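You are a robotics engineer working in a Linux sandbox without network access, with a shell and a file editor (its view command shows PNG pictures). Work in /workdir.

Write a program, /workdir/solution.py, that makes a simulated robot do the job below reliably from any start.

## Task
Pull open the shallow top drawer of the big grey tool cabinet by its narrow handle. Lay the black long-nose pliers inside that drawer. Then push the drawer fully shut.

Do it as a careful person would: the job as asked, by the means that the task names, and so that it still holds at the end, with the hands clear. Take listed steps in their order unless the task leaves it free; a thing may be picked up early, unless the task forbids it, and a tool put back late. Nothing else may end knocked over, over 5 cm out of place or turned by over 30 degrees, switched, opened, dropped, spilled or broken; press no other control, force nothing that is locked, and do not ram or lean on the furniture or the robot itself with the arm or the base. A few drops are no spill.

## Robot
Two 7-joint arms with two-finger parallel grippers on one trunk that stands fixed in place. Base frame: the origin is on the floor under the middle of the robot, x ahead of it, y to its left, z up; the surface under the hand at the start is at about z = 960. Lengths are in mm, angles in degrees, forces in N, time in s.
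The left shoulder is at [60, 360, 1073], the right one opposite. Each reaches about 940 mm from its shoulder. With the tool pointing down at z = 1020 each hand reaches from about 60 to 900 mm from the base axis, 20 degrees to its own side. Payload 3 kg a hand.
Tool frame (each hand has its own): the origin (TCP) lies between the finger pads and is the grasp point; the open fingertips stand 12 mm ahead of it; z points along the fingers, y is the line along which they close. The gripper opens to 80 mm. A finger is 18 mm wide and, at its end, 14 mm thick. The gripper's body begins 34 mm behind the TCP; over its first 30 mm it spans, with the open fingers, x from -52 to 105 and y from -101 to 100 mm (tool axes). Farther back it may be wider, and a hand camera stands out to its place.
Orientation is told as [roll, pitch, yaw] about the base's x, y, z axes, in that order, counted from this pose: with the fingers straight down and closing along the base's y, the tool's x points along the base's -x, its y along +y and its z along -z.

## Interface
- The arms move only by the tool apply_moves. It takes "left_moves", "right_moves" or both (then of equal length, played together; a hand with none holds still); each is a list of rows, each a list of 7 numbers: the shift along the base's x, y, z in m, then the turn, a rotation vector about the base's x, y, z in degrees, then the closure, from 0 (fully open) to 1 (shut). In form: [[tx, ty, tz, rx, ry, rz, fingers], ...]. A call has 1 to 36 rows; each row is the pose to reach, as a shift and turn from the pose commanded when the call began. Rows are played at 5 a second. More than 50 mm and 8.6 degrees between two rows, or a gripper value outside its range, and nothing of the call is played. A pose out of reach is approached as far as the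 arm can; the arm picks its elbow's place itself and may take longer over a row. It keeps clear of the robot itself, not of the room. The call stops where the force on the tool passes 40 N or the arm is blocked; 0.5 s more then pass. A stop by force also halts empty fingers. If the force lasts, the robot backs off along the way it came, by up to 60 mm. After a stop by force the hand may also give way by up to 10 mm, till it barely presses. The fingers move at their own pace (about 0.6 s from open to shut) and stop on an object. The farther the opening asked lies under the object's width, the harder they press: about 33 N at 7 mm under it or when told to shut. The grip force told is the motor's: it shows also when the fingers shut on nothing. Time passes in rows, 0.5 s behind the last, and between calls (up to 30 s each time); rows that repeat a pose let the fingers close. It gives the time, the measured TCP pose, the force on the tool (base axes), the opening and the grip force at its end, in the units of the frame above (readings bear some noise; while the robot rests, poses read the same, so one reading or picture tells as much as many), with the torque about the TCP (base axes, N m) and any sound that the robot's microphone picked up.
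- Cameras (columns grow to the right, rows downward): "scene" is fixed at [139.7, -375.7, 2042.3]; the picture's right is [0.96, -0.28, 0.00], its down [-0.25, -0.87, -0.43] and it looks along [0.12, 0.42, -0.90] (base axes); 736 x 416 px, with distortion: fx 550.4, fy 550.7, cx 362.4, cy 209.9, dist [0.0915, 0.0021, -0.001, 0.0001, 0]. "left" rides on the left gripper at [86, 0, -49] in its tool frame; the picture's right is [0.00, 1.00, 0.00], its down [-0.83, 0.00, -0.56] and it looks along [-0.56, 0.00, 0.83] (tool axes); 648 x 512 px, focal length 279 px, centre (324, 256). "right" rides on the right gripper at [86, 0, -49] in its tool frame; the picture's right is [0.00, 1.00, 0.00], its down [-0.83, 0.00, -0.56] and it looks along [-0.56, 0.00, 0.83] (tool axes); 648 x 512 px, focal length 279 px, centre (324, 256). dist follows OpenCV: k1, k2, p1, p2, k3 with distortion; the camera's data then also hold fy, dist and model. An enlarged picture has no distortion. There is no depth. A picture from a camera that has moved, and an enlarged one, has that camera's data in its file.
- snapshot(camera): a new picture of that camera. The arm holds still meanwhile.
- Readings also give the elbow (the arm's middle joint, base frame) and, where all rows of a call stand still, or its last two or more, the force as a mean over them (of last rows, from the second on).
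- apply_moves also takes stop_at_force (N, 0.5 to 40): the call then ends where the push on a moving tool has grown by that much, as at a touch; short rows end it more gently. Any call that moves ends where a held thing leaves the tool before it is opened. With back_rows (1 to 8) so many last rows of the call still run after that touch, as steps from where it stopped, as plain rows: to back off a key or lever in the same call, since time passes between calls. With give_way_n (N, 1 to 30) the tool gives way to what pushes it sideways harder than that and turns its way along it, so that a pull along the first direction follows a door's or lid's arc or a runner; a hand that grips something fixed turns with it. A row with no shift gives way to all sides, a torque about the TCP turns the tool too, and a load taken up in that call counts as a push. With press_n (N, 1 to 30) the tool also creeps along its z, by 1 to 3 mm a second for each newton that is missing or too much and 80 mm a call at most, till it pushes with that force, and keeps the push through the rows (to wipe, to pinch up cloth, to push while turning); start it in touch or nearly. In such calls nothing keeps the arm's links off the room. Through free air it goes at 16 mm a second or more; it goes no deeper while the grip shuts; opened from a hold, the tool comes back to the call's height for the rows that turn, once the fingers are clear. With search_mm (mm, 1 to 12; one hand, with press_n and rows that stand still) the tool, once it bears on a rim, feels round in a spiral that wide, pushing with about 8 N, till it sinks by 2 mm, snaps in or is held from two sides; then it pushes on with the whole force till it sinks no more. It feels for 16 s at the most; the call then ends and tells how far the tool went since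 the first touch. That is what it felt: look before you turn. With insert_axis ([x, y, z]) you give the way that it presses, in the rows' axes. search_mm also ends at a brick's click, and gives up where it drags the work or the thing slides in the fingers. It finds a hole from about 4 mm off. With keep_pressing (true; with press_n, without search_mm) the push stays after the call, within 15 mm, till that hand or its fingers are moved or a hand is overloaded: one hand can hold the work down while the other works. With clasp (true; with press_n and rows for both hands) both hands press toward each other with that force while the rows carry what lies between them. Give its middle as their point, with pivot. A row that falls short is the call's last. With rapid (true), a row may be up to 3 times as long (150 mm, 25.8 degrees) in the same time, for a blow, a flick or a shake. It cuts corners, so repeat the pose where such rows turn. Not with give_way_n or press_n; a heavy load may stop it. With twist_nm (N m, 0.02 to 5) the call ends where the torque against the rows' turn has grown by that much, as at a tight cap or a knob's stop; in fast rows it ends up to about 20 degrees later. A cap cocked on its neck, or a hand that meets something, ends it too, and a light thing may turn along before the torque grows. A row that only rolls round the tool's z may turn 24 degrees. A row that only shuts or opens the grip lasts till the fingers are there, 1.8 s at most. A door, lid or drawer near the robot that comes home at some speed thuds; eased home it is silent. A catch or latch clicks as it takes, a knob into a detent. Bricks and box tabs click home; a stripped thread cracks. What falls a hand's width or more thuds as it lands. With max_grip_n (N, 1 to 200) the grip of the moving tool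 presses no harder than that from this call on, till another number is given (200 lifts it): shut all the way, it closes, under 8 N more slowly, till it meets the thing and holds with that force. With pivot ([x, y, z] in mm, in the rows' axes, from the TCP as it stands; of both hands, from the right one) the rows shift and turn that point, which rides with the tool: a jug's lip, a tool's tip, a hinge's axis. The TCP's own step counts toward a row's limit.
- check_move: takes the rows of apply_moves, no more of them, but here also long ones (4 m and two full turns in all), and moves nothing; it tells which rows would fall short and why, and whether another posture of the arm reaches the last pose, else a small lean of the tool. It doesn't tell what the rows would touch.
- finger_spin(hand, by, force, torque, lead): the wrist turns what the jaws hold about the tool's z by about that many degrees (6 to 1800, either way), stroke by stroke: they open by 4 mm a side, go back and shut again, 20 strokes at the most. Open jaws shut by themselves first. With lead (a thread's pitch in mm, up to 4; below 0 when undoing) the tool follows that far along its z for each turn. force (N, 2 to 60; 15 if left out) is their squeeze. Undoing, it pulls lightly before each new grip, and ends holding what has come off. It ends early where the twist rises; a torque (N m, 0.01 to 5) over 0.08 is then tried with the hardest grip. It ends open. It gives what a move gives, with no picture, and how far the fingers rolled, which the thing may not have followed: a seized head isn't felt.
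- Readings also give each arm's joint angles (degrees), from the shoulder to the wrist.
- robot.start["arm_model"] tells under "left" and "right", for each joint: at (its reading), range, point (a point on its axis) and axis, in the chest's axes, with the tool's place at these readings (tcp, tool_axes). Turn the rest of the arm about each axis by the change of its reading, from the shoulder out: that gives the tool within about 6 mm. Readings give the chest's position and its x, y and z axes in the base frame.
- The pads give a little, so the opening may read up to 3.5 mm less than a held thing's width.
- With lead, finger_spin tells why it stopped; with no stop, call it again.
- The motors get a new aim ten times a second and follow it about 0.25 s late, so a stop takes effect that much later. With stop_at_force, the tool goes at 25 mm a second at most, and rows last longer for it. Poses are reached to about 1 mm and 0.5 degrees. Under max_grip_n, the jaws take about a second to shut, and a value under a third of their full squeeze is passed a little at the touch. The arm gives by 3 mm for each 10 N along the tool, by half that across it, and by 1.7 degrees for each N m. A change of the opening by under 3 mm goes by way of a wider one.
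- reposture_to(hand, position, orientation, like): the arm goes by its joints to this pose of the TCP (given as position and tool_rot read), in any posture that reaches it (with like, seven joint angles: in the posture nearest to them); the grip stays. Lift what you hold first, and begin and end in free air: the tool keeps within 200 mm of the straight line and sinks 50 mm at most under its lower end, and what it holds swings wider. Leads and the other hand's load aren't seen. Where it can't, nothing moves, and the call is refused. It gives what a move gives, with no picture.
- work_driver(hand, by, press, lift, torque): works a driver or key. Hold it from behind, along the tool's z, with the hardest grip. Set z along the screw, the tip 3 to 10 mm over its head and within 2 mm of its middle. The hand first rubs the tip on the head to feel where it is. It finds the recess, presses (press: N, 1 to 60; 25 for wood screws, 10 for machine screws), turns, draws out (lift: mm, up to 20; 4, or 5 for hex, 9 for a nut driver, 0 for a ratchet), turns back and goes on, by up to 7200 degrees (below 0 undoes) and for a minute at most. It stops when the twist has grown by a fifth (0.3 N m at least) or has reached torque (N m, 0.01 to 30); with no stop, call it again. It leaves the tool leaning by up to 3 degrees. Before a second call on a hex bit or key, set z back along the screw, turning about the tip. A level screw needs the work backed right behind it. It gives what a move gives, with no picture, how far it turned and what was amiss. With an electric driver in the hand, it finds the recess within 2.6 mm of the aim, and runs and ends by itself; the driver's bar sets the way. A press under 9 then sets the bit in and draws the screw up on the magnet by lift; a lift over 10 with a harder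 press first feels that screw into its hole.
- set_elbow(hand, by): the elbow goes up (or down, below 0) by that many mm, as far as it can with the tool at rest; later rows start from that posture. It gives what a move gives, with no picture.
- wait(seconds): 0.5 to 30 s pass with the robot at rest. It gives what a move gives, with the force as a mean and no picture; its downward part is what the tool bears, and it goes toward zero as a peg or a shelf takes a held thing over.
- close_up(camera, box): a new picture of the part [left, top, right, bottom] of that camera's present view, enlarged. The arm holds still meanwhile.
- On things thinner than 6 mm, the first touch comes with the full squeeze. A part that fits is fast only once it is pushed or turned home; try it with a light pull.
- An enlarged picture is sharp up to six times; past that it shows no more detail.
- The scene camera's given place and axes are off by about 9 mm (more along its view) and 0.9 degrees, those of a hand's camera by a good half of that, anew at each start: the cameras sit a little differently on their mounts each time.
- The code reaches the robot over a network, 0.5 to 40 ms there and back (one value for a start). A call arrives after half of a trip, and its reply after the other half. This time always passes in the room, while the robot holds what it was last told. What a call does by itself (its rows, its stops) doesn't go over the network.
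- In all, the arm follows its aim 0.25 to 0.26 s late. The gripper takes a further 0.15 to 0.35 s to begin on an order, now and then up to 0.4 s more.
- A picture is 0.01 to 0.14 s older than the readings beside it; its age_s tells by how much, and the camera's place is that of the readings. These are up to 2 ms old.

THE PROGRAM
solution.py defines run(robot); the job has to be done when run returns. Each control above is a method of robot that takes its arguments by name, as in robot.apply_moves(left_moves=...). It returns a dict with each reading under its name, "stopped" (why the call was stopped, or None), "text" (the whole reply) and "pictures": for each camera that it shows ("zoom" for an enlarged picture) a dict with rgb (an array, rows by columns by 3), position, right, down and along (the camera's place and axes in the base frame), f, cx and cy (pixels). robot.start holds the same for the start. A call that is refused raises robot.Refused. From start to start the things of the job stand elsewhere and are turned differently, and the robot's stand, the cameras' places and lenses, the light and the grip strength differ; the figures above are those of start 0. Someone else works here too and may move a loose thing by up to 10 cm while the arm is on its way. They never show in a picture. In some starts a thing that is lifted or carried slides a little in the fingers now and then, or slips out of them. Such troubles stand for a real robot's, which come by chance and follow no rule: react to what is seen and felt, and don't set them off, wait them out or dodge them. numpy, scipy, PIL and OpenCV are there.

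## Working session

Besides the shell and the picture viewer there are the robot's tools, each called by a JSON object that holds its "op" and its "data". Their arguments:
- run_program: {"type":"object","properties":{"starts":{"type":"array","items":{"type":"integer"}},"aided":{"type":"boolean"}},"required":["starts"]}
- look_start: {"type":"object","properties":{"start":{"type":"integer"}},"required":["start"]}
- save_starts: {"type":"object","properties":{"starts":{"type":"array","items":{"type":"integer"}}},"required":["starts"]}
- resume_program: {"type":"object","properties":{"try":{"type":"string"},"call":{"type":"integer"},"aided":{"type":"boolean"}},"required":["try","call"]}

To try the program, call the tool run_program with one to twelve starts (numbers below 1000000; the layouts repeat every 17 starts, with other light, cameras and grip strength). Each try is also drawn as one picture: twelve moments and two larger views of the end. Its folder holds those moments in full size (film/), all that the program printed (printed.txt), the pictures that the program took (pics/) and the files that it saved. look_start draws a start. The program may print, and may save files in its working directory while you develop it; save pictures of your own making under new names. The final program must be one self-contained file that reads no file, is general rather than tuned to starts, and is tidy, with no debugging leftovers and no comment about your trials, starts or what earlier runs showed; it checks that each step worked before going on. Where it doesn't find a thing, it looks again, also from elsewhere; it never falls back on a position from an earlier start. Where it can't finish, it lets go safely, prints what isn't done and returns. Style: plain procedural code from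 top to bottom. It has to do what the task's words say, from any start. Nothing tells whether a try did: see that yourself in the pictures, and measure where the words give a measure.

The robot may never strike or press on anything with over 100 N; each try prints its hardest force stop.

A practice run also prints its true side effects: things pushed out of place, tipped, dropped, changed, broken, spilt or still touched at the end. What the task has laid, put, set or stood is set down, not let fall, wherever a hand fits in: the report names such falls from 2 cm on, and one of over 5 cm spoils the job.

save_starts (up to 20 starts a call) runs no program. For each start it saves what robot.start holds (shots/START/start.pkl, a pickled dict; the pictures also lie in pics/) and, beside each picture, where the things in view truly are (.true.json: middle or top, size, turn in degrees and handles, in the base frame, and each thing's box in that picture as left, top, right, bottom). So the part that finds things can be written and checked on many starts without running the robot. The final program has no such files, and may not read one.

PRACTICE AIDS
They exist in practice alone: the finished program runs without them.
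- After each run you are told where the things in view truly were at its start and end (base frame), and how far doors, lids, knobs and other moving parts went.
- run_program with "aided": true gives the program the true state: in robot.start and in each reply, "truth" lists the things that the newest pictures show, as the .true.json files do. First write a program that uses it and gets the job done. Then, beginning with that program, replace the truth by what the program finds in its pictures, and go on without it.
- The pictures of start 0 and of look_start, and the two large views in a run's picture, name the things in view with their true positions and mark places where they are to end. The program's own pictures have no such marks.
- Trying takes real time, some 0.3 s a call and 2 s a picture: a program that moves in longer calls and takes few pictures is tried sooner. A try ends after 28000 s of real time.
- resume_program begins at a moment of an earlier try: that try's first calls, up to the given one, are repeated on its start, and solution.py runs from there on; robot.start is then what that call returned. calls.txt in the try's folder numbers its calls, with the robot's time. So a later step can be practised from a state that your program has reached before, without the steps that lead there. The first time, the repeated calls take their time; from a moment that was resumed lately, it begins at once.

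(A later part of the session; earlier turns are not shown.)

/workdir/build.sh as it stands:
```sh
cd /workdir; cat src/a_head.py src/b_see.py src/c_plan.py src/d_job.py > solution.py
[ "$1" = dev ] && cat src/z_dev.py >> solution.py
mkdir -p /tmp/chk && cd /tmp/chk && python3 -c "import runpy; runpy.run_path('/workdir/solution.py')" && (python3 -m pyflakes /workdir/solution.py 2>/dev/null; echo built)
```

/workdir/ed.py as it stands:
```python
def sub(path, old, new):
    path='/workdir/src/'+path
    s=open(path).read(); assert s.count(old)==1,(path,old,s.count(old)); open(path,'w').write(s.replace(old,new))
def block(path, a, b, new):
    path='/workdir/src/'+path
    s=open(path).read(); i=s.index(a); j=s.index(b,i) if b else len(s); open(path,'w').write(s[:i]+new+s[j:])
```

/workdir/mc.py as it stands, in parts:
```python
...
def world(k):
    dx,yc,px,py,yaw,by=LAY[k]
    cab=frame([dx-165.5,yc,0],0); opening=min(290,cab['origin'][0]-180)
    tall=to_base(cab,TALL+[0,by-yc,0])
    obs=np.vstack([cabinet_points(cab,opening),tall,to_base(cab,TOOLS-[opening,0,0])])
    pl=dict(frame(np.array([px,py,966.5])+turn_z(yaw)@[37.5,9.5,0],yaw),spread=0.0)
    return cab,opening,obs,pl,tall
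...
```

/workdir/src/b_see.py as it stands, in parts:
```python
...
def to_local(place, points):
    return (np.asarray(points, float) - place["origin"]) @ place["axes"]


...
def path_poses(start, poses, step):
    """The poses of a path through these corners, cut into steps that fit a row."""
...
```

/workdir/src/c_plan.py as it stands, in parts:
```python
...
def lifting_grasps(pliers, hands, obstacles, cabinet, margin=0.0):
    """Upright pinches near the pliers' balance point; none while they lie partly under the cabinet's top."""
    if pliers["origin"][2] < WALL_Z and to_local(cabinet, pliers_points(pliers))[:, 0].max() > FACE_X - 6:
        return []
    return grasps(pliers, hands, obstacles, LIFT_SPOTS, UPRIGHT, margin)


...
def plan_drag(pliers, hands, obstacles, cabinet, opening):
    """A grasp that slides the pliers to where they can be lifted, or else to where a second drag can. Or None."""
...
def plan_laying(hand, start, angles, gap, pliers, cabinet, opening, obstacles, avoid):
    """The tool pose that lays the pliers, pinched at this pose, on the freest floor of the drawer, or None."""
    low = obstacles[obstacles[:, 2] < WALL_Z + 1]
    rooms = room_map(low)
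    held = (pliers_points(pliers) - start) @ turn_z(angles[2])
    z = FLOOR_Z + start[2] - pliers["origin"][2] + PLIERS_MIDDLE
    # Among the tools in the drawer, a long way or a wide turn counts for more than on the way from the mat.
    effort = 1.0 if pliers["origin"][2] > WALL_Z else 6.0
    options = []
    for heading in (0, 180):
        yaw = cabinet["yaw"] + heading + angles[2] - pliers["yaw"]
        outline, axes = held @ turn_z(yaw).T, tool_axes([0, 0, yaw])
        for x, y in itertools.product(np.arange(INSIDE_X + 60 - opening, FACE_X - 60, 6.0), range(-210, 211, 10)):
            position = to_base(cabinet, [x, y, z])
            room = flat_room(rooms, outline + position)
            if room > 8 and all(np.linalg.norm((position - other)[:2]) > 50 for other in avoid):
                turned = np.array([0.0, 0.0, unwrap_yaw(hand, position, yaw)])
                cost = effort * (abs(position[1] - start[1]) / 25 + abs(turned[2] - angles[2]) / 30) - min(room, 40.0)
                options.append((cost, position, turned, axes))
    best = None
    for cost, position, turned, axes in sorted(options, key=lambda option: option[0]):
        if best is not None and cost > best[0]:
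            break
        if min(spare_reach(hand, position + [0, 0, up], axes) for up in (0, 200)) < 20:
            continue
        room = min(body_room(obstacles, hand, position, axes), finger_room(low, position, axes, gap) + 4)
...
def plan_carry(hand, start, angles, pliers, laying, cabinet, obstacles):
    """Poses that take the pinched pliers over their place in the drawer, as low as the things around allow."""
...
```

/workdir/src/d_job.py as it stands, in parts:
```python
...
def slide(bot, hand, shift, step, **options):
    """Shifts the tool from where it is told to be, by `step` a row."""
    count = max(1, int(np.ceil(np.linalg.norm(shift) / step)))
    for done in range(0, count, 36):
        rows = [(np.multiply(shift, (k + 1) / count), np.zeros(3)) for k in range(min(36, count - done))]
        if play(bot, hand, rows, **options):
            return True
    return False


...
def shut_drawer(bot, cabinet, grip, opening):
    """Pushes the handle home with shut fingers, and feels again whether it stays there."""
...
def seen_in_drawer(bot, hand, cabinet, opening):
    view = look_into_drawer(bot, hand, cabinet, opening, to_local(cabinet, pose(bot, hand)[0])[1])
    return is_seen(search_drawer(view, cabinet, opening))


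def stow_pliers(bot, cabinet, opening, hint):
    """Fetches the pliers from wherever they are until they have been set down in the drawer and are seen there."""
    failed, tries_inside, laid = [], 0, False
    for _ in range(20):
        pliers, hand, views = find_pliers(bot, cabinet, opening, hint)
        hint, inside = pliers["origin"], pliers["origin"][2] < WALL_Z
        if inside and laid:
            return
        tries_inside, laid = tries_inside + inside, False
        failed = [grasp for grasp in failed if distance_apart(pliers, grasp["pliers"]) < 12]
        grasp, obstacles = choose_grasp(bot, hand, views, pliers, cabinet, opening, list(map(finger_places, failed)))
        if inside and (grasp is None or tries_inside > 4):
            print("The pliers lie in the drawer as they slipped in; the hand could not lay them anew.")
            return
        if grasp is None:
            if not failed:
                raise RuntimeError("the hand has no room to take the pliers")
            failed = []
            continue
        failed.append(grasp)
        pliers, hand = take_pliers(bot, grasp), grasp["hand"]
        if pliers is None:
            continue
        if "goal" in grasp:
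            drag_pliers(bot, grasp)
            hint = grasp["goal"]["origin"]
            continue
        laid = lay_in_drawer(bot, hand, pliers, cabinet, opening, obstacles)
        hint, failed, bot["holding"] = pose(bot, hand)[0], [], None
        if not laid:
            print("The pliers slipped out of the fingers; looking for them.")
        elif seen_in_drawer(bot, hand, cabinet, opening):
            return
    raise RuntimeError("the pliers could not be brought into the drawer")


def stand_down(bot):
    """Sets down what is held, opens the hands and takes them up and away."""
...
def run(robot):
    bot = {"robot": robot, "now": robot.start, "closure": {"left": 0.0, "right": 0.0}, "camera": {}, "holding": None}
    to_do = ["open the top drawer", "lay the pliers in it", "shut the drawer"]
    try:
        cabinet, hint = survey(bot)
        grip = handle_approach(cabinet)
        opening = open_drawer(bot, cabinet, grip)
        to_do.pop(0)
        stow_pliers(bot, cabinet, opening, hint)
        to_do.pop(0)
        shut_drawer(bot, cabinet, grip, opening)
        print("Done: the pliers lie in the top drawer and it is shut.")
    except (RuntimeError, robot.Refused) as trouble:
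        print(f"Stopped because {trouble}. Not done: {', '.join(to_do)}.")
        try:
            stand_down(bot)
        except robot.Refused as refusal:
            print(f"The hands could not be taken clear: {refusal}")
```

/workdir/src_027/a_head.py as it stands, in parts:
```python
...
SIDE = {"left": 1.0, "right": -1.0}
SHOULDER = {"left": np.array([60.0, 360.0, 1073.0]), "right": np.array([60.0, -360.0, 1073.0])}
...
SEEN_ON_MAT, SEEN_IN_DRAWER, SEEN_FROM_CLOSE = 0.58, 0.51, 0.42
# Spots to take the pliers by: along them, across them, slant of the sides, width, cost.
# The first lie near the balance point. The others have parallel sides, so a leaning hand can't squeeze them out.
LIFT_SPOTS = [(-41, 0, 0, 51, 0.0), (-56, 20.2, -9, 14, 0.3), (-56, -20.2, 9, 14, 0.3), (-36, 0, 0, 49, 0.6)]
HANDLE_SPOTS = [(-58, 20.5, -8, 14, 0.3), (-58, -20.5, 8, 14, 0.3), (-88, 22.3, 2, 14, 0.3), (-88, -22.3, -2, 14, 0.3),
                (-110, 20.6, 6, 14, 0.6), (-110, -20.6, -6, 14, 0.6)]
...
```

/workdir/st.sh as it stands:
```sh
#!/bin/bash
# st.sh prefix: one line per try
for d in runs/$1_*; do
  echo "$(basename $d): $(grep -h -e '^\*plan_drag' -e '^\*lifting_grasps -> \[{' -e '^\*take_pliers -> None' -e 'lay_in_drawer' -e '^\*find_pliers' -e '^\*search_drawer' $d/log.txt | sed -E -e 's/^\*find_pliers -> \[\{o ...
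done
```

```bash
cd /workdir; python3 - <<'E'
from ed import *
block("a_head.py", "# Spots to take the pliers by", "HANDLE_SPOTS =", '''# Spots to take the pliers by: along them, across them, slant of the sides, width, cost.
# Those to lift by lie near the balance point. Parallel sides are best: a wedge works its way out of the fingers.
LIFT_SPOTS = [(-56, 20.2, -9, 14, 0.0), (-56, -20.2, 9, 14, 0.0), (-43, 0, 0, 51, 2.5)]
''')
sub("c_plan.py", "abs(turned[2] - angles[2]) / 30)", "abs(turned[2] - angles[2]) / 10)")
sub("c_plan.py", "else 6.0\n", "else 5.0\n")
E
./build.sh dev; cat mc.py | head -60; for d in runs/021_* runs/024_* runs/029_* runs/033_*; do awk '/^\*lifting_grasps -> \[\{/{split($0,a,"spot:\\["); s=substr(a[2],1,3)} /feel_down/{f=$3} /lay_in_drawer -> True/{printf "%s:%s ", s, f}' $d/log.txt; done
```

```text
built
from dv import *
from t8 import case
import os
LAY={0:(601,-130,592,161,-180,-68),1:(601,-130,734,67,157,-224),2:(751,-480,916,-246,170,-588),3:(701,-130,820,166,9,-65),4:(751,-80,950,165,-169,-173),5:(701,-180,706,113,174,-88),6:(751,-180,744,-6,-173,-244),7:(701,-180,804,106,14,-80),8:(601,-130,703,104,147,-164),9:(751,-130,788,111,-147,-140),10:(701,-180,771,74,35,-227),11:(701,-130,681,59,74,-212),12:(701,-130,821,121,-4,-129),13:(701,-130,767,110,63,-202),14:(751,-180,716,75,-178,-190),15:(651,-130,689,154,-4,-63),16:(751,-130,732,104,22,-139)}
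if not os.path.exists('/tmp/cloud.pkl'):
    views,cab,opening,pl,obs=case('017_start5')
    pickle.dump((to_local(cab,standing_on_mat(views,cab,pl))-[0,92,0], to_local(cab,lying_in_drawer(views[0],cab,opening,pl))+[opening,0,0]),open('/tmp/cloud.pkl','wb'))
TALL,TOOLS=load('/tmp/cloud.pkl')
TOOLS=TOOLS[TOOLS[:,1]>-215]
if os.environ.get('TIGHT'):
    xs,ys=np.arange(40,480,5.),np.arange(-320,320,5.); X,Y=np.meshgrid(xs,ys,indexing='ij'); top=np.zeros(X.shape)
    top[(abs(X-124.5)<26)&(Y>-146)&(Y<45)]=1040; top[(abs(X-124.5)<16)&(Y>0)&(Y<146)]=1040
    top[(abs(X-324.5)<122)&(Y>-225)&(Y<24)]=1030; top[(abs(X-324.5)<17)&(Y>0)&(Y<125)]=1030
    TALL=columns(frame([0,0,0],0),xs,ys,top,MAT_Z)
def world(k):
    dx,yc,px,py,yaw,by=LAY[k]
    cab=frame([dx-165.5,yc,0],0); opening=min(290,cab['origin'][0]-180)
    tall=to_base(cab,TALL+[0,by-yc,0])
    obs=np.vstack([cabinet_points(cab,opening),tall,to_base(cab,TOOLS-[opening,0,0])])
    pl=dict(frame(np.array([px,py,966.5])+turn_z(yaw)@[37.5,9.5,0],yaw),spread=0.0)
    return cab,opening,obs,pl,tall
def solve(pl,cab,opening,obs):
    hands=[s for s in sorted(SIDE,key=lambda h:np.linalg.norm(pl['origin']-SHOULDER[h])) if abs(to_local(cab,SHOULDER[s])[1])<700]
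    steps=[]
    for _ in range(7):
        o=lifting_grasps(pl,hands,obs,cab)
        if o: return steps+[f"L{o[0]['hand'][0]}{o[0]['spot'][0]}"],True
        p=plan_drag(pl,hands,obs,cab,opening)
        if p is None: return steps,False
        d=p['goal']['origin']-pl['origin']
        steps.append(f"{'P' if p['press'] else 'D'}{p['hand'][0]}{p['spot'][0]}{'s' if p['spot'][1] else ''}{p['stance']}({d[0]:.0f},{d[1]:.0f},{p['goal']['yaw']-pl['yaw']:.0f})".replace(' ',''))
        g=p['goal']
        if p['press']:
            t=trailing_turn(pl,spot_frame(pl,p['spot'])['origin'],p['shift'])*RNG.uniform(.3,1.4)-wrap(g['yaw']-pl['yaw'])
            c=to_base(g,[*p['spot'][:2],0]); g=dict(g,**frame(c+turn_z(t)@(g['origin']-c),g['yaw']+t))
            L=to_local(cab,pliers_points(g))
            if np.abs(L[:,1]).max()>MAT_HALF or L[:,0].min()<MAT_FRONT: g=p['goal']
        pl=g
    return steps,False
RNG=np.random.default_rng(0)
def dragged(pl,pts,sh,t):
    m=to_base(pl,[-41,0,0]); return (pts-m)@turn_z(t).T+m+sh
def moved(k,rng):
    cab,opening,obs,pl,tall=world(k); rooms=room_map(tall)
    while True:
        a=rng.uniform(0,6.283); r=rng.uniform(30,100); sh=np.array([r*np.cos(a),r*np.sin(a),0]); t=rng.uniform(-36,36)
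        q=dict(pl,**frame(dragged(pl,pl['origin'],sh,t),pl['yaw']+t)); P=pliers_points(q); L=to_local(cab,P)
        if L[:,0].min()>MAT_FRONT and L[:,0].max()<MAT_BACK and np.abs(L[:,1]).max()<MAT_HALF and flat_room(rooms,P)>2: return q
if __name__=='__main__':
    n=int(sys.argv[1]); fails=[]
    for k in (map(int,sys.argv[2:]) if sys.argv[2:] else range(17)):
        cab,opening,obs,pl,tall=world(k); t=time.time()
        base=solve(pl,cab,opening,obs); t=time.time()-t
        rng=np.random.default_rng(k); bad=0; nd=0
        for i in range(n):
            q=moved(k,rng); s,ok=solve(q,cab,opening,obs); nd+=len(s)-1
            if not ok: bad+=1; fails.append((k,q,s))
        print(k,base,f"{t:.1f}s fails {bad}/{n} drags {nd}",flush=True)
    pickle.dump(fails,open('/tmp/fails.pkl','wb'))
    for k,q,s in fails: print(k,q['origin'],round(q['yaw']),s)
:0.30 :0.20 :0.10 :0.20 :2.40 :0.00 :0.00 :0.10 :-0.00 :0.30 :1.00 :-0.00 :-0.10 :0.20 -56:0.00 -41:0.30 -41:0.20 -41:0.20 -56:-0.10 -41:0.70 -56:0.00 -56:0.10 -56:0.00 -56:0.00 -56:-0.00 -41:0.70 -41:-0.20 -56:0.10 -41:0.20 -41:0.40 -56:0.20 -41:-0.10 -41:-0.00 -56:0.10 -56:0.00 -41:0.10 -41:-0.00 
```

```bash
cd /workdir && python3 - <<'E'
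from ed import *
sub("a_head.py", "(-43, 0, 0, 51, 2.5)]", "(-41, 0, 0, 51, 2.5), (-36, 0, 0, 49, 3.0)]")
E
./build.sh dev; cat > t16.py <<'E'
from mc import *
for k in range(17):
    cab,opening,obs,pl,tall=world(k)
    hands=[s for s in sorted(SIDE,key=lambda h:np.linalg.norm(pl['origin']-SHOULDER[h])) if abs(to_local(cab,SHOULDER[s])[1])<700]
    for _ in range(3):
        o=lifting_grasps(pl,hands,obs,cab)
        if o: break
        pl=plan_drag(pl,hands,obs,cab,opening)['goal']
    g=o[0]; lay=plan_laying(g['hand'],g['position'],g['angles'],g['spot'][3]+14,pl,cab,opening,obs,[])
    way=plan_carry(g['hand'],g['position'],g['angles'],pl,lay,cab,obs)
    print(k,g['hand'],g['spot'][:2],g['stance'][2],f"cost {g['cost']:.1f} yaw {g['angles'][2]:.0f} -> {lay[1][2]:.0f}",to_local(cab,lay[0])[:2],f"z {way[0][0][2]:.0f} rows",len(path_poses((g['position'],g['angles']),way,32.)),[ (x['spot'][0],round(x['cost'],1)) for x in o[1:4]])
E
python3 t16.py
```

```text
built
0 left (-56, -20.2) 180 cost 0.6 yaw 9 -> 9 [-65.5 100. ] z 1070 rows 16 [(-56, np.float64(0.9)), (-56, np.float64(1.0)), (-56, np.float64(1.4))]
1 left (-56, -20.2) 180 cost 0.6 yaw -14 -> 9 [-65.5 100. ] z 1018 rows 16 [(-56, np.float64(0.7)), (-56, np.float64(1.1)), (-56, np.float64(1.1))]
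2 right (-56, 20.2) 180 cost 1.3 yaw -19 -> -9 [-76.  70.] z 1000 rows 13 [(-56, np.float64(1.7)), (-41, np.float64(2.8)), (-36, np.float64(3.1))]
3 left (-56, -20.2) 0 cost 1.7 yaw 18 -> 9 [-100.   70.] z 1070 rows 20 [(-56, np.float64(1.9))]
4 left (-56, -20.2) 180 cost 1.1 yaw 20 -> 9 [-76. 100.] z 1000 rows 13 [(-56, np.float64(1.4)), (-41, np.float64(2.7)), (-36, np.float64(3.0))]
5 left (-56, -20.2) 180 cost 0.6 yaw 3 -> 9 [-76. 100.] z 1070 rows 17 [(-56, np.float64(1.1))]
6 right (-56, 20.2) 180 cost 2.8 yaw -2 -> -9 [-76.  70.] z 1035 rows 13 [(-56, np.float64(3.2)), (-41, np.float64(4.5)), (-41, np.float64(5.0))]
7 left (-56, -20.2) 180 cost 1.3 yaw -157 -> -171 [-100.   70.] z 1070 rows 19 []
8 left (-56, -20.2) 180 cost 0.6 yaw -24 -> 9 [-65.5 100. ] z 1000 rows 16 [(-56, np.float64(0.7)), (-56, np.float64(1.1)), (-56, np.float64(1.9))]
9 left (-56, -20.2) 180 cost 1.6 yaw 42 -> 9 [-76. 100.] z 1000 rows 15 [(-56, np.float64(1.8)), (-36, np.float64(4.3)), (-36, np.float64(4.4))]
10 left (-56, 20.2) 0 cost 0.6 yaw 26 -> -9 [-100.  100.] z 1000 rows 14 [(-56, np.float64(1.0)), (-56, np.float64(1.2)), (-56, np.float64(1.5))]
11 left (-56, 20.2) 0 cost 0.7 yaw 65 -> -9 [-100.  100.] z 1000 rows 16 [(-56, np.float64(0.8)), (-56, np.float64(0.9)), (-56, np.float64(1.0))]
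12 left (-56, 20.2) 0 cost 1.5 yaw -13 -> -9 [-100.  100.] z 1018 rows 18 [(-56, np.float64(2.0))]
13 left (-56, 20.2) 0 cost 0.7 yaw 54 -> -9 [-100.  100.] z 1000 rows 17 [(-56, np.float64(0.9)), (-56, np.float64(1.0)), (-56, np.float64(1.1))]
14 left (-56, -20.2) 180 cost 0.6 yaw 11 -> 9 [-76. 100.] z 1000 rows 12 [(-56, np.float64(1.0)), (-41, np.float64(4.1)), (-41, np.float64(4.5))]
15 left (-56, -20.2) 0 cost 0.6 yaw 5 -> 9 [-100.   70.] z 1070 rows 18 [(-56, np.float64(1.0))]
16 left (-56, -20.2) 0 cost 1.2 yaw 31 -> 9 [-100.   70.] z 1035 rows 14 [(-56, np.float64(1.5)), (-56, np.float64(1.7)), (-56, np.float64(2.0))]
```

{"op": "run_program", "data": {"starts": [1,4,203,206,213,218,220,222,110,119,223,3], "aided": true}}

```text
start 1: the program ran to its end; ended at 154 s after 72 calls; force stops 0; side effects: none; picture: runs/034_start1/film.png
truly, at the start (base frame, mm): top tool cabinet drawer middle [601.0, -130.0, 872.0], slid to 0.0 (shut 0.0, open 375.0); long-nose pliers middle [734.0, 67.0, 966.0], turned 157.0 degrees; hand brush middle [560.0, -224.0, 999.0], turned -90.0 degrees; dustpan middle [760.0, -274.0, 992.0], turned -90.0 degrees; pliers handle middle [734.0, 43.0, 966.0], turned to -0.0 degrees (shut 0.0, open 30.0); second tool cabinet drawer middle [601.0, -130.0, 779.0], slid to 0.0 (shut 0.0, open 375.0)
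truly, at the end (base frame, mm): top tool cabinet drawer middle [601.0, -130.0, 872.0], slid to -0.0 (shut 0.0, open 375.0); long-nose pliers middle [607.0, -41.0, 858.0], turned -178.0 degrees; hand brush middle [560.0, -224.0, 999.0], turned -90.0 degrees
truly, parts that move: top tool cabinet drawer slides from 0 (shut) to 375 (open) mm: 0 at the start, 0 to 253.1 on the way, -0 at the end; pliers handle turns from 0 (shut) to 30 (open) degrees: -0 at the start, -0 to 0.7 on the way, 0.1 at the end; second tool cabinet drawer slides from 0 (shut) to 375 (open) mm: 0 at the start, 0 to 0 on the way, 0 at the end; third tool cabinet drawer slides from 0 (shut) to 375 (open) mm: 0 at the start, 0 to 0 on the way, 0 at the end; fourth tool cabinet drawer slides from 0 (shut) to 375 (open) mm: 0 at the start, 0 to 0 on the way, 0 at the end; top right small parts cabinet drawer slides from 0 (shut) to 117 (open) mm: 0 at the start, 0 to 0 on the way, 0 at the end; middle right small parts cabinet drawer slides from 0 (shut) to 117 (open) mm: 0 at the start, 0 to 0 on the way, 0 at the end; bottom right small parts cabinet drawer slides from 0 (shut) to 117 (open) mm: 0 at the start, 0 to 0 on the way, 0 at the end
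The pliers slipped out of the fingers; looking for them.
Done: the pliers lie in the top drawer and it is shut.

start 4: the program ran to its end; ended at 234 s after 114 calls; force stops 0; side effects: none; picture: runs/034_start4/film.png
truly, at the start (base frame, mm): top tool cabinet drawer middle [751.0, -80.0, 872.0], slid to 0.0 (shut 0.0, open 375.0); long-nose pliers middle [950.0, 165.0, 966.0], turned -169.0 degrees; hand brush middle [710.0, -173.0, 999.0], turned -90.0 degrees; dustpan middle [910.0, -223.0, 992.0], turned -90.0 degrees; second tool cabinet drawer middle [751.0, -80.0, 779.0], slid to 0.0 (shut 0.0, open 375.0)
truly, at the end (base frame, mm): top tool cabinet drawer middle [751.0, -80.0, 872.0], slid to -0.0 (shut 0.0, open 375.0); long-nose pliers middle [782.0, 7.0, 858.0], turned -180.0 degrees; hand brush middle [710.0, -173.0, 999.0], turned -90.0 degrees
truly, parts that move: top tool cabinet drawer slides from 0 (shut) to 375 (open) mm: 0 at the start, 0 to 287.8 on the way, -0 at the end; second tool cabinet drawer slides from 0 (shut) to 375 (open) mm: 0 at the start, 0 to 0 on the way, 0 at the end; third tool cabinet drawer slides from 0 (shut) to 375 (open) mm: 0 at the start, 0 to 0 on the way, 0 at the end; fourth tool cabinet drawer slides from 0 (shut) to 375 (open) mm: 0 at the start, 0 to 0 on the way, 0 at the end; pliers handle turns from 0 (shut) to 30 (open) degrees: -0 at the start, -0 to 1.4 on the way, 1 at the end; top right small parts cabinet drawer slides from 0 (shut) to 117 (open) mm: 0 at the start, 0 to 0 on the way, 0 at the end; middle right small parts cabinet drawer slides from 0 (shut) to 117 (open) mm: 0 at the start, 0 to 0 on the way, 0 at the end; bottom right small parts cabinet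 drawer slides from 0 (shut) to 117 (open) mm: 0 at the start, 0 to 0 on the way, 0 at the end
The pliers slipped out of the fingers; looking for them.
Done: the pliers lie in the top drawer and it is shut.

start 203: the program ran to its end; ended at 125 s after 53 calls; force stops 0; side effects: none; picture: runs/034_start203/film.png
truly, at the start (base frame, mm): top tool cabinet drawer middle [751.0, -130.0, 872.0], slid to 0.0 (shut 0.0, open 375.0); long-nose pliers middle [732.0, 104.0, 966.0], turned 22.0 degrees; hand brush middle [710.0, -139.0, 999.0], turned -90.0 degrees; dustpan middle [910.0, -189.0, 992.0], turned -90.0 degrees; pliers handle middle [716.0, 121.0, 966.0], turned to -0.0 degrees (shut 0.0, open 30.0); second tool cabinet drawer middle [751.0, -130.0, 779.0], slid to 0.0 (shut 0.0, open 375.0)
truly, at the end (base frame, mm): top tool cabinet drawer middle [751.0, -130.0, 872.0], slid to -0.0 (shut 0.0, open 375.0); long-nose pliers middle [781.0, -52.0, 858.0], turned -1.0 degrees; hand brush middle [710.0, -139.0, 999.0], turned -90.0 degrees
truly, parts that move: top tool cabinet drawer slides from 0 (shut) to 375 (open) mm: 0 at the start, 0 to 287.7 on the way, -0 at the end; pliers handle turns from 0 (shut) to 30 (open) degrees: -0 at the start, -0 to -0 on the way, 0 at the end; second tool cabinet drawer slides from 0 (shut) to 375 (open) mm: 0 at the start, 0 to 0 on the way, 0 at the end; third tool cabinet drawer slides from 0 (shut) to 375 (open) mm: 0 at the start, 0 to 0 on the way, 0 at the end; fourth tool cabinet drawer slides from 0 (shut) to 375 (open) mm: 0 at the start, 0 to 0 on the way, 0 at the end; light switch rocker turns from -7 (shut) to 7 (open) degrees: 7 at the start, 7 to 7 on the way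, 7 at the end; top right small parts cabinet drawer slides from 0 (shut) to 117 (open) mm: 0 at the start, 0 to 0 on the way, 0 at the end; parts scale tare button slides from 0 (shut) to 2 (open) mm: -0 at the start, -0 to -0 on the way, -0 at the end
Done: the pliers lie in the top drawer and it is shut.

start 206: the program ran to its end; ended at 207 s after 98 calls; force stops 0; side effects: none; picture: runs/034_start206/film.png
truly, at the start (base frame, mm): top tool cabinet drawer middle [751.0, -480.0, 872.0], slid to 0.0 (shut 0.0, open 375.0); long-nose pliers middle [916.0, -246.0, 966.0], turned 170.0 degrees; hand brush middle [710.0, -588.0, 999.0], turned -90.0 degrees; parts scale tare button middle [624.0, 45.0, 759.0], slid to -0.0 (shut 0.0, open 2.0)
truly, at the end (base frame, mm): top tool cabinet drawer middle [751.0, -480.0, 872.0], slid to -0.0 (shut 0.0, open 375.0); long-nose pliers middle [787.0, -389.0, 858.0], turned -179.0 degrees
truly, parts that move: top tool cabinet drawer slides from 0 (shut) to 375 (open) mm: 0 at the start, 0 to 289 on the way, -0 at the end; parts scale tare button slides from 0 (shut) to 2 (open) mm: -0 at the start, -0 to -0 on the way, -0 at the end; second tool cabinet drawer slides from 0 (shut) to 375 (open) mm: 0 at the start, 0 to 0 on the way, 0 at the end; pliers handle turns from 0 (shut) to 30 (open) degrees: -0 at the start, -0 to 3.7 on the way, 0.2 at the end; third tool cabinet drawer slides from 0 (shut) to 375 (open) mm: 0 at the start, 0 to 0 on the way, 0 at the end; fourth tool cabinet drawer slides from 0 (shut) to 375 (open) mm: 0 at the start, 0 to 0 on the way, 0 at the end; top right small parts cabinet drawer slides from 0 (shut) to 117 (open) mm: 0 at the start, 0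 to 0 on the way, 0 at the end; light switch rocker turns from -7 (shut) to 7 (open) degrees: 7 at the start, 7 to 7 on the way, 7 at the end
Done: the pliers lie in the top drawer and it is shut.

start 213: the program ran to its end; ended at 151 s after 70 calls; force stops 0; side effects: none; picture: runs/034_start213/film.png
truly, at the start (base frame, mm): top tool cabinet drawer middle [751.0, -130.0, 872.0], slid to 0.0 (shut 0.0, open 375.0); long-nose pliers middle [788.0, 111.0, 966.0], turned -147.0 degrees; hand brush middle [710.0, -140.0, 999.0], turned -90.0 degrees; dustpan middle [910.0, -190.0, 992.0], turned -90.0 degrees; pliers handle middle [807.0, 98.0, 966.0], turned to -0.0 degrees (shut 0.0, open 30.0); second tool cabinet drawer middle [751.0, -130.0, 779.0], slid to 0.0 (shut 0.0, open 375.0)
truly, at the end (base frame, mm): top tool cabinet drawer middle [751.0, -130.0, 872.0], slid to -0.0 (shut 0.0, open 375.0); long-nose pliers middle [783.0, -42.0, 858.0], turned -179.0 degrees; hand brush middle [710.0, -140.0, 999.0], turned -90.0 degrees
truly, parts that move: top tool cabinet drawer slides from 0 (shut) to 375 (open) mm: 0 at the start, 0 to 287.6 on the way, -0 at the end; pliers handle turns from 0 (shut) to 30 (open) degrees: -0 at the start, -0 to 0.9 on the way, 0.8 at the end; second tool cabinet drawer slides from 0 (shut) to 375 (open) mm: 0 at the start, 0 to 0 on the way, 0 at the end; third tool cabinet drawer slides from 0 (shut) to 375 (open) mm: 0 at the start, 0 to 0 on the way, 0 at the end; fourth tool cabinet drawer slides from 0 (shut) to 375 (open) mm: 0 at the start, 0 to 0 on the way, 0 at the end; top right small parts cabinet drawer slides from 0 (shut) to 117 (open) mm: 0 at the start, 0 to 0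 on the way, 0 at the end; middle right small parts cabinet drawer slides from 0 (shut) to 117 (open) mm: 0 at the start, 0 to 0 on the way, 0 at the end; parts scale tare button slides from 0 (shut) to 2 (open) mm: -0 at the start, -0 to -0 on the way, -0 at the end
The pliers slipped out of the fingers; looking for them.
Done: the pliers lie in the top drawer and it is shut.

start 218: the program ran to its end; ended at 258 s after 137 calls; force stops 0; side effects: none; picture: runs/034_start218/film.png
truly, at the start (base frame, mm): top tool cabinet drawer middle [751.0, -180.0, 872.0], slid to 0.0 (shut 0.0, open 375.0); long-nose pliers middle [716.0, 75.0, 966.0], turned -178.0 degrees; hand brush middle [710.0, -190.0, 999.0], turned -90.0 degrees; pliers handle middle [725.0, 53.0, 966.0], turned to -0.0 degrees (shut 0.0, open 30.0); dustpan middle [910.0, -240.0, 992.0], turned -90.0 degrees
truly, at the end (base frame, mm): top tool cabinet drawer middle [751.0, -180.0, 872.0], slid to -0.0 (shut 0.0, open 375.0); long-nose pliers middle [777.0, -90.0, 858.0], turned -179.0 degrees; hand brush middle [710.0, -190.0, 999.0], turned -90.0 degrees
truly, parts that move: top tool cabinet drawer slides from 0 (shut) to 375 (open) mm: 0 at the start, 0 to 288.6 on the way, -0 at the end; pliers handle turns from 0 (shut) to 30 (open) degrees: -0 at the start, -0 to 3 on the way, 0.9 at the end; second tool cabinet drawer slides from 0 (shut) to 375 (open) mm: 0 at the start, 0 to 0 on the way, 0 at the end; third tool cabinet drawer slides from 0 (shut) to 375 (open) mm: 0 at the start, 0 to 0 on the way, 0 at the end; fourth tool cabinet drawer slides from 0 (shut) to 375 (open) mm: 0 at the start, 0 to 0 on the way, 0 at the end; top right small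 parts cabinet drawer slides from 0 (shut) to 117 (open) mm: 0 at the start, 0 to 0 on the way, 0 at the end; parts scale tare button slides from 0 (shut) to 2 (open) mm: -0 at the start, -0 to -0 on the way, -0 at the end; middle right small parts cabinet drawer slides from 0 (shut) to 117 (open) mm: 0 at the start, 0 to 0 on the way, 0 at the end
The pliers slipped out of the fingers; looking for them.
The pliers slipped out of the fingers; looking for them.
The pliers slipped out of the fingers; looking for them.
The pliers slipped out of the fingers; looking for them.
Done: the pliers lie in the top drawer and it is shut.

start 220: the program ran to its end; ended at 125 s after 53 calls; force stops 0; side effects: none; picture: runs/034_start220/film.png
truly, at the start (base frame, mm): top tool cabinet drawer middle [751.0, -130.0, 872.0], slid to 0.0 (shut 0.0, open 375.0); long-nose pliers middle [732.0, 104.0, 966.0], turned 22.0 degrees; hand brush middle [710.0, -139.0, 999.0], turned -90.0 degrees; pliers handle middle [716.0, 121.0, 966.0], turned to -0.0 degrees (shut 0.0, open 30.0); dustpan middle [910.0, -189.0, 992.0], turned -90.0 degrees; second tool cabinet drawer middle [751.0, -130.0, 779.0], slid to 0.0 (shut 0.0, open 375.0); pinion gear middle [956.0, 387.0, 912.0], turned 83.0 degrees; pinion gear middle [953.0, 412.0, 912.0], turned -9.0 degrees
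truly, at the end (base frame, mm): top tool cabinet drawer middle [751.0, -130.0, 872.0], slid to -0.0 (shut 0.0, open 375.0); long-nose pliers middle [792.0, -42.0, 858.0], turned -1.0 degrees; hand brush middle [710.0, -139.0, 999.0], turned -90.0 degrees
truly, parts that move: top tool cabinet drawer slides from 0 (shut) to 375 (open) mm: 0 at the start, 0 to 288.3 on the way, -0 at the end; pliers handle turns from 0 (shut) to 30 (open) degrees: -0 at the start, -0 to 0.1 on the way, 0.1 at the end; second tool cabinet drawer slides from 0 (shut) to 375 (open) mm: 0 at the start, 0 to 0 on the way, 0 at the end; third tool cabinet drawer slides from 0 (shut) to 375 (open) mm: 0 at the start, 0 to 0 on the way, 0 at the end; fourth tool cabinet drawer slides from 0 (shut) to 375 (open) mm: 0 at the start, 0 to 0 on the way, 0 at the end; top right small parts cabinet drawer slides from 0 (shut) to 117 (open) mm: 0 at the start, 0 to 0 on the way, 0 at the end; parts scale tare button slides from 0 (shut) to 2 (open) mm: -0 at the start, -0 to -0 on the way, -0 at the end; middle right small parts cabinet drawer slides from 0 (shut) to 117 (open) mm: 0 at the start, 0 to 0 on the way, 0 at the end
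Done: the pliers lie in the top drawer and it is shut.

start 222: the program ran to its end; ended at 169 s after 84 calls; force stops 0; side effects: none; picture: runs/034_start222/film.png
truly, at the start (base frame, mm): top tool cabinet drawer middle [601.0, -130.0, 872.0], slid to 0.0 (shut 0.0, open 375.0); long-nose pliers middle [734.0, 67.0, 966.0], turned 157.0 degrees; hand brush middle [560.0, -224.0, 999.0], turned -90.0 degrees; pliers handle middle [734.0, 43.0, 966.0], turned to -0.0 degrees (shut 0.0, open 30.0); dustpan middle [760.0, -274.0, 992.0], turned -90.0 degrees; pinion gear middle [806.0, 387.0, 912.0], turned 83.0 degrees; pinion gear middle [803.0, 412.0, 912.0], turned -9.0 degrees; pinion gear middle [833.0, 383.0, 912.0], turned -37.0 degrees; pinion gear middle [808.0, 443.0, 912.0], turned 115.0 degrees; top right small parts cabinet drawer middle [850.0, 413.0, 925.0], slid to 0.0 (shut 0.0, open 117.0)
truly, at the end (base frame, mm): top tool cabinet drawer middle [601.0, -130.0, 872.0], slid to -0.0 (shut 0.0, open 375.0); long-nose pliers middle [608.0, -48.0, 858.0], turned -179.0 degrees; hand brush middle [560.0, -224.0, 999.0], turned -90.0 degrees
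truly, parts that move: top tool cabinet drawer slides from 0 (shut) to 375 (open) mm: 0 at the start, 0 to 253.9 on the way, -0 at the end; pliers handle turns from 0 (shut) to 30 (open) degrees: -0 at the start, -0 to 0.9 on the way, 0.6 at the end; top right small parts cabinet drawer slides from 0 (shut) to 117 (open) mm: 0 at the start, 0 to 0 on the way, 0 at the end; second tool cabinet drawer slides from 0 (shut) to 375 (open) mm: 0 at the start, 0 to 0 on the way, 0 at the end; third tool cabinet drawer slides from 0 (shut) to 375 (open) mm: 0 at the start, 0 to 0 on the way, 0 at the end; fourth tool cabinet drawer slides from 0 (shut) to 375 (open) mm: 0 at the start, 0 to 0 on the way, 0 at the end; middle right small parts cabinet drawer slides from 0 (shut) to 117 (open) mm: 0 at the start, 0 to 0 on the way, 0 at the end; bottom right small parts cabinet drawer slides from 0 (shut) to 117 (open) mm: 0 at the start, 0 to 0 on the way, 0 at the end
The pliers slipped out of the fingers; looking for them.
Done: the pliers lie in the top drawer and it is shut.

start 110: the program ran to its end; ended at 124 s after 54 calls; force stops 0; side effects: none; picture: runs/034_start110/film.png
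truly, at the start (base frame, mm): top tool cabinet drawer middle [601.0, -130.0, 872.0], slid to 0.0 (shut 0.0, open 375.0); long-nose pliers middle [703.0, 104.0, 966.0], turned 147.0 degrees; hand brush middle [560.0, -164.0, 999.0], turned -90.0 degrees; dustpan middle [760.0, -214.0, 992.0], turned -90.0 degrees; pliers handle middle [698.0, 80.0, 966.0], turned to -0.0 degrees (shut 0.0, open 30.0); second tool cabinet drawer middle [601.0, -130.0, 779.0], slid to 0.0 (shut 0.0, open 375.0)
truly, at the end (base frame, mm): top tool cabinet drawer middle [601.0, -130.0, 872.0], slid to -0.0 (shut 0.0, open 375.0); long-nose pliers middle [608.0, -40.0, 858.0], turned -179.0 degrees; hand brush middle [560.0, -164.0, 999.0], turned -90.0 degrees
truly, parts that move: top tool cabinet drawer slides from 0 (shut) to 375 (open) mm: 0 at the start, 0 to 253.3 on the way, -0 at the end; pliers handle turns from 0 (shut) to 30 (open) degrees: -0 at the start, -0 to 0.5 on the way, 0.1 at the end; second tool cabinet drawer slides from 0 (shut) to 375 (open) mm: 0 at the start, 0 to 0 on the way, 0 at the end; third tool cabinet drawer slides from 0 (shut) to 375 (open) mm: 0 at the start, 0 to 0 on the way, 0 at the end; fourth tool cabinet drawer slides from 0 (shut) to 375 (open) mm: 0 at the start, 0 to 0 on the way, 0 at the end; light switch rocker turns from -7 (shut) to 7 (open) degrees: 7 at the start, 7 to 7 on the way, 7 at the end; top right small parts cabinet drawer slides from 0 (shut) to 117 (open) mm: 0 at the start, 0 to 0 on the way, 0 at the end; middle right small parts cabinet drawer slides from 0 (shut) to 117 (open) mm: 0 at the start, 0 to 0 on the way, 0 at the end
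Done: the pliers lie in the top drawer and it is shut.

start 119: the program ran to its end; ended at 190 s after 96 calls; force stops 0; side effects: none; picture: runs/034_start119/film.png
truly, at the start (base frame, mm): top tool cabinet drawer middle [601.0, -130.0, 872.0], slid to 0.0 (shut 0.0, open 375.0); long-nose pliers middle [592.0, 161.0, 966.0], turned -180.0 degrees; hand brush middle [560.0, -68.0, 999.0], turned -90.0 degrees; dustpan middle [760.0, -118.0, 992.0], turned -90.0 degrees; pliers handle middle [601.0, 139.0, 966.0], turned to -0.0 degrees (shut 0.0, open 30.0); second tool cabinet drawer middle [601.0, -130.0, 779.0], slid to 0.0 (shut 0.0, open 375.0)
truly, at the end (base frame, mm): top tool cabinet drawer middle [601.0, -130.0, 872.0], slid to -0.0 (shut 0.0, open 375.0); long-nose pliers middle [607.0, -41.0, 858.0], turned -178.0 degrees; hand brush middle [560.0, -68.0, 999.0], turned -90.0 degrees
truly, parts that move: top tool cabinet drawer slides from 0 (shut) to 375 (open) mm: 0 at the start, 0 to 254.8 on the way, -0 at the end; pliers handle turns from 0 (shut) to 30 (open) degrees: -0 at the start, -0 to 1.5 on the way, 0.2 at the end; second tool cabinet drawer slides from 0 (shut) to 375 (open) mm: 0 at the start, 0 to 0 on the way, 0 at the end; third tool cabinet drawer slides from 0 (shut) to 375 (open) mm: 0 at the start, 0 to 0 on the way, 0 at the end; fourth tool cabinet drawer slides from 0 (shut) to 375 (open) mm: 0 at the start, 0 to 0 on the way, 0 at the end; top right small parts cabinet drawer slides from 0 (shut) to 117 (open) mm: 0 at the start, 0 to 0 on the way, 0 at the end; middle right small parts cabinet drawer slides from 0 (shut) to 117 (open) mm: 0 at the start, 0 to 0 on the way, 0 at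 the end; parts scale tare button slides from 0 (shut) to 2 (open) mm: -0 at the start, -0 to -0 on the way, -0 at the end
The pliers slipped out of the fingers; looking for them.
Done: the pliers lie in the top drawer and it is shut.

start 223: the program ran to its end; ended at 225 s after 97 calls; force stops 0; side effects: none; picture: runs/034_start223/film.png
truly, at the start (base frame, mm): top tool cabinet drawer middle [751.0, -480.0, 872.0], slid to 0.0 (shut 0.0, open 375.0); long-nose pliers middle [916.0, -246.0, 966.0], turned 170.0 degrees; hand brush middle [710.0, -588.0, 999.0], turned -90.0 degrees
truly, at the end (base frame, mm): top tool cabinet drawer middle [751.0, -480.0, 872.0], slid to -0.0 (shut 0.0, open 375.0); long-nose pliers middle [790.0, -372.0, 858.0], turned -179.0 degrees
truly, parts that move: top tool cabinet drawer slides from 0 (shut) to 375 (open) mm: 0 at the start, 0 to 288.1 on the way, -0 at the end; parts scale tare button slides from 0 (shut) to 2 (open) mm: -0 at the start, -0 to -0 on the way, -0 at the end; second tool cabinet drawer slides from 0 (shut) to 375 (open) mm: 0 at the start, 0 to 0 on the way, 0 at the end; pliers handle turns from 0 (shut) to 30 (open) degrees: -0 at the start, -0 to 1.1 on the way, 0.3 at the end; third tool cabinet drawer slides from 0 (shut) to 375 (open) mm: 0 at the start, 0 to 0 on the way, 0 at the end; fourth tool cabinet drawer slides from 0 (shut) to 375 (open) mm: 0 at the start, 0 to 0 on the way, 0 at the end; top right small parts cabinet drawer slides from 0 (shut) to 117 (open) mm: 0 at the start, 0 to 0 on the way, 0 at the end; light switch rocker turns from -7 (shut) to 7 (open) degrees: 7 at the start, 7 to 7 on the way, 7 at the end
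Done: the pliers lie in the top drawer and it is shut.

start 3: the program ran to its end; ended at 184 s after 83 calls; force stops 0; side effects: none; picture: runs/034_start3/film.png
truly, at the start (base frame, mm): top tool cabinet drawer middle [701.0, -130.0, 872.0], slid to 0.0 (shut 0.0, open 375.0); long-nose pliers middle [820.0, 166.0, 966.0], turned 9.0 degrees; hand brush middle [660.0, -65.0, 999.0], turned -90.0 degrees; pliers handle middle [808.0, 187.0, 966.0], turned to 0.3 degrees (shut 0.0, open 30.0); dustpan middle [860.0, -115.0, 992.0], turned -90.0 degrees; pinion gear middle [906.0, 387.0, 912.0], turned 83.0 degrees; pinion gear middle [903.0, 412.0, 912.0], turned -9.0 degrees; pinion gear middle [933.0, 383.0, 912.0], turned -37.0 degrees; pinion gear middle [908.0, 443.0, 912.0], turned 115.0 degrees; second tool cabinet drawer middle [701.0, -130.0, 779.0], slid to 0.0 (shut 0.0, open 375.0); pinion gear middle [937.0, 413.0, 912.0], turned -113.0 degrees; top right small parts cabinet drawer middle [950.0, 413.0, 925.0], slid to 0.0 (shut 0.0, open 117.0)
truly, at the end (base frame, mm): top tool cabinet drawer middle [701.0, -130.0, 872.0], slid to -0.0 (shut 0.0, open 375.0); long-nose pliers middle [741.0, -48.0, 858.0], turned -2.0 degrees; hand brush middle [660.0, -65.0, 999.0], turned -90.0 degrees
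truly, parts that move: top tool cabinet drawer slides from 0 (shut) to 375 (open) mm: 0 at the start, 0 to 288.6 on the way, -0 at the end; pliers handle turns from 0 (shut) to 30 (open) degrees: 0.3 at the start, 0.3 to 1.3 on the way, 0.7 at the end; second tool cabinet drawer slides from 0 (shut) to 375 (open) mm: 0 at the start, 0 to 0 on the way, 0 at the end; top right small parts cabinet drawer slides from 0 (shut) to 117 (open) mm: 0 at the start, 0 to 0 on the way, 0 at the end; third tool cabinet drawer slides from 0 (shut) to 375 (open) mm: 0 at the start, 0 to 0 on the way, 0 at the end; fourth tool cabinet drawer slides from 0 (shut) to 375 (open) mm: 0 at the start, 0 to 0 on the way, 0 at the end
Done: the pliers lie in the top drawer and it is shut.
```

```bash
cd /workdir && cp -r src src_034; ./st.sh 034; python3 t15.py | grep -e '^034' -e '^two'
```

```text
034_start1: (695,72,966,156 0.83) Ll-56 SLIP (309,-50,858,175 0.60) Ll-56 laid 0.59 
034_start110: (666,117,966,147 0.83) Ll-56 laid 0.60 
034_start119: (553,150,966,-179 0.84) Dl-88r0p0 (552,136,966,-179 0.83) Ll-56 SLIP (550,136,966,-179 0.83) Ll-56 laid 0.62 
034_start203: (765,124,966,21 0.86) Ll-56 laid 0.66 
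034_start206: (878,-249,966,169 0.79) Dr6r0p-18 x (813,-252,966,-159 0.79) Dr6r0p0 (768,-254,966,-159 0.83) Lr-56 laid 0.73 
034_start213: (760,81,966,-146 0.87) Ll-56 SLIP (755,85,966,-139 0.87) Ll-56 laid 0.65 
034_start218: (678,64,966,-178 0.87) Ll-56 SLIP (675,70,966,-174 0.83) Ll-56 x (678,-2,966,-154 0.88) Ll-56 SLIP (702,-1,966,-123 0.87) Ll-56 SLIP (451,-86,858,168 0.63) Ll-56 SLIP (453,-80,858,167 0.62) Ll-56 laid 0.68 
034_start220: (763,128,966,21 0.86) Ll-56 laid 0.65 
034_start222: (695,72,966,155 0.81) Ll-56 x (644,78,966,176 0.86) Ll-56 SLIP (645,74,966,177 0.85) Ll-56 laid 0.62 
034_start223: (879,-245,966,169 0.80) Dr6r0p-18 x (946,-223,966,137 0.76) Dr0r-24p48 (772,-236,966,139 0.81) Lr-56 laid 0.68 
034_start3: (856,180,966,8 0.83) Dl-88r0p0 (831,159,966,3 0.83) Ll-56 laid 0.65 
034_start4: (916,146,966,-169 0.73) Dl6r0p42 x (874,110,966,-145 0.79) Dl6r0p42 (754,141,966,-145 0.89) Ll-56 SLIP (717,121,966,-149 0.86) Ll-56 laid 0.64 
two-handle 34 lost 9  single 42 lost 8
034_1 14.1 0.1 False 8.4 [756, 69, 972] [373, -40, 876] -14 9
034_119 13.6 0.0 True 2.3 [610, 156, 972] [594, 153, 1072] 10 10
034_213 14.0 0.0 True 2.4 [798, 130, 972] [677, 117, 997] 42 43
034_218 13.9 0.2 True 2.7 [735, 87, 972] [619, 54, 1034] 10 9
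034_218 13.8 0.0 True 2.6 [722, 41, 972] [608, 46, 1036] 33 12
034_218 14.3 0.1 False 4.6 [713, 55, 972] [498, -77, 906] -114 -170
034_218 14.2 0.1 True 2.3 [511, -78, 864] [505, -79, 910] -2 9
034_222 13.9 0.0 True 2.3 [704, 95, 972] [592, 64, 1001] 5 7
034_4 13.8 0.0 True 2.8 [790, 190, 972] [646, 100, 1002] 43 18
```

```bash
cd /workdir && python3 - <<'E'
from ed import *
sub("d_job.py", '''    """Fetches the pliers from wherever they are until they have been set down in the drawer and are seen there."""''',
'''    """Fetches the pliers from wherever they are until they are seen in the drawer; tells whether they were set down."""''')
sub("d_job.py", '''        if inside and laid:
            return
''', '''        if inside and laid:
            return True
''')
sub("d_job.py", '''            print("The pliers lie in the drawer as they slipped in; the hand could not lay them anew.")
            return
''', '''            return False
''')
sub("d_job.py", '''        elif seen_in_drawer(bot, hand, cabinet, opening):
            return
''', '''        elif seen_in_drawer(bot, hand, cabinet, opening):
            return True
''')
block("d_job.py", "        stow_pliers(bot, cabinet, opening, hint)\n", "    except (RuntimeError", '''        if stow_pliers(bot, cabinet, opening, hint):
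            to_do.remove("lay the pliers in it")
        else:
            print("The pliers fell into the drawer, and the hand could not take them up again; they stay as they lie.")
        shut_drawer(bot, cabinet, grip, opening)
        to_do.remove("shut the drawer")
''')
sub("d_job.py", '''        to_do.pop(0)
''', '''        to_do.remove("open the top drawer")
''')
block("d_job.py", '''        print(f"Stopped because {trouble}. Not done''', None, '''        print(f"Stopped because {trouble}.")
        try:
            stand_down(bot)
        except robot.Refused as refusal:
            print(f"The hands could not be taken clear: {refusal}")
    print(f"Not done: {', '.join(to_do)}." if to_do else "Done: the pliers lie in the top drawer and it is shut.")
''')
E
./build.sh dev && awk 'length>120 {print FILENAME": "FNR": "length}' src/[a-d]_*.py; tail -24 src/d_job.py
```

```text
built
src/b_see.py: 178: 121
        rest(bot, hand)


def run(robot):
    bot = {"robot": robot, "now": robot.start, "closure": {"left": 0.0, "right": 0.0}, "camera": {}, "holding": None}
    to_do = ["open the top drawer", "lay the pliers in it", "shut the drawer"]
    try:
        cabinet, hint = survey(bot)
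        grip = handle_approach(cabinet)
        opening = open_drawer(bot, cabinet, grip)
        to_do.remove("open the top drawer")
        if stow_pliers(bot, cabinet, opening, hint):
            to_do.remove("lay the pliers in it")
        else:
            print("The pliers fell into the drawer, and the hand could not take them up again; they stay as they lie.")
        shut_drawer(bot, cabinet, grip, opening)
        to_do.remove("shut the drawer")
    except (RuntimeError, robot.Refused) as trouble:
        print(f"Stopped because {trouble}.")
        try:
            stand_down(bot)
        except robot.Refused as refusal:
            print(f"The hands could not be taken clear: {refusal}")
    print(f"Not done: {', '.join(to_do)}." if to_do else "Done: the pliers lie in the top drawer and it is shut.")
```

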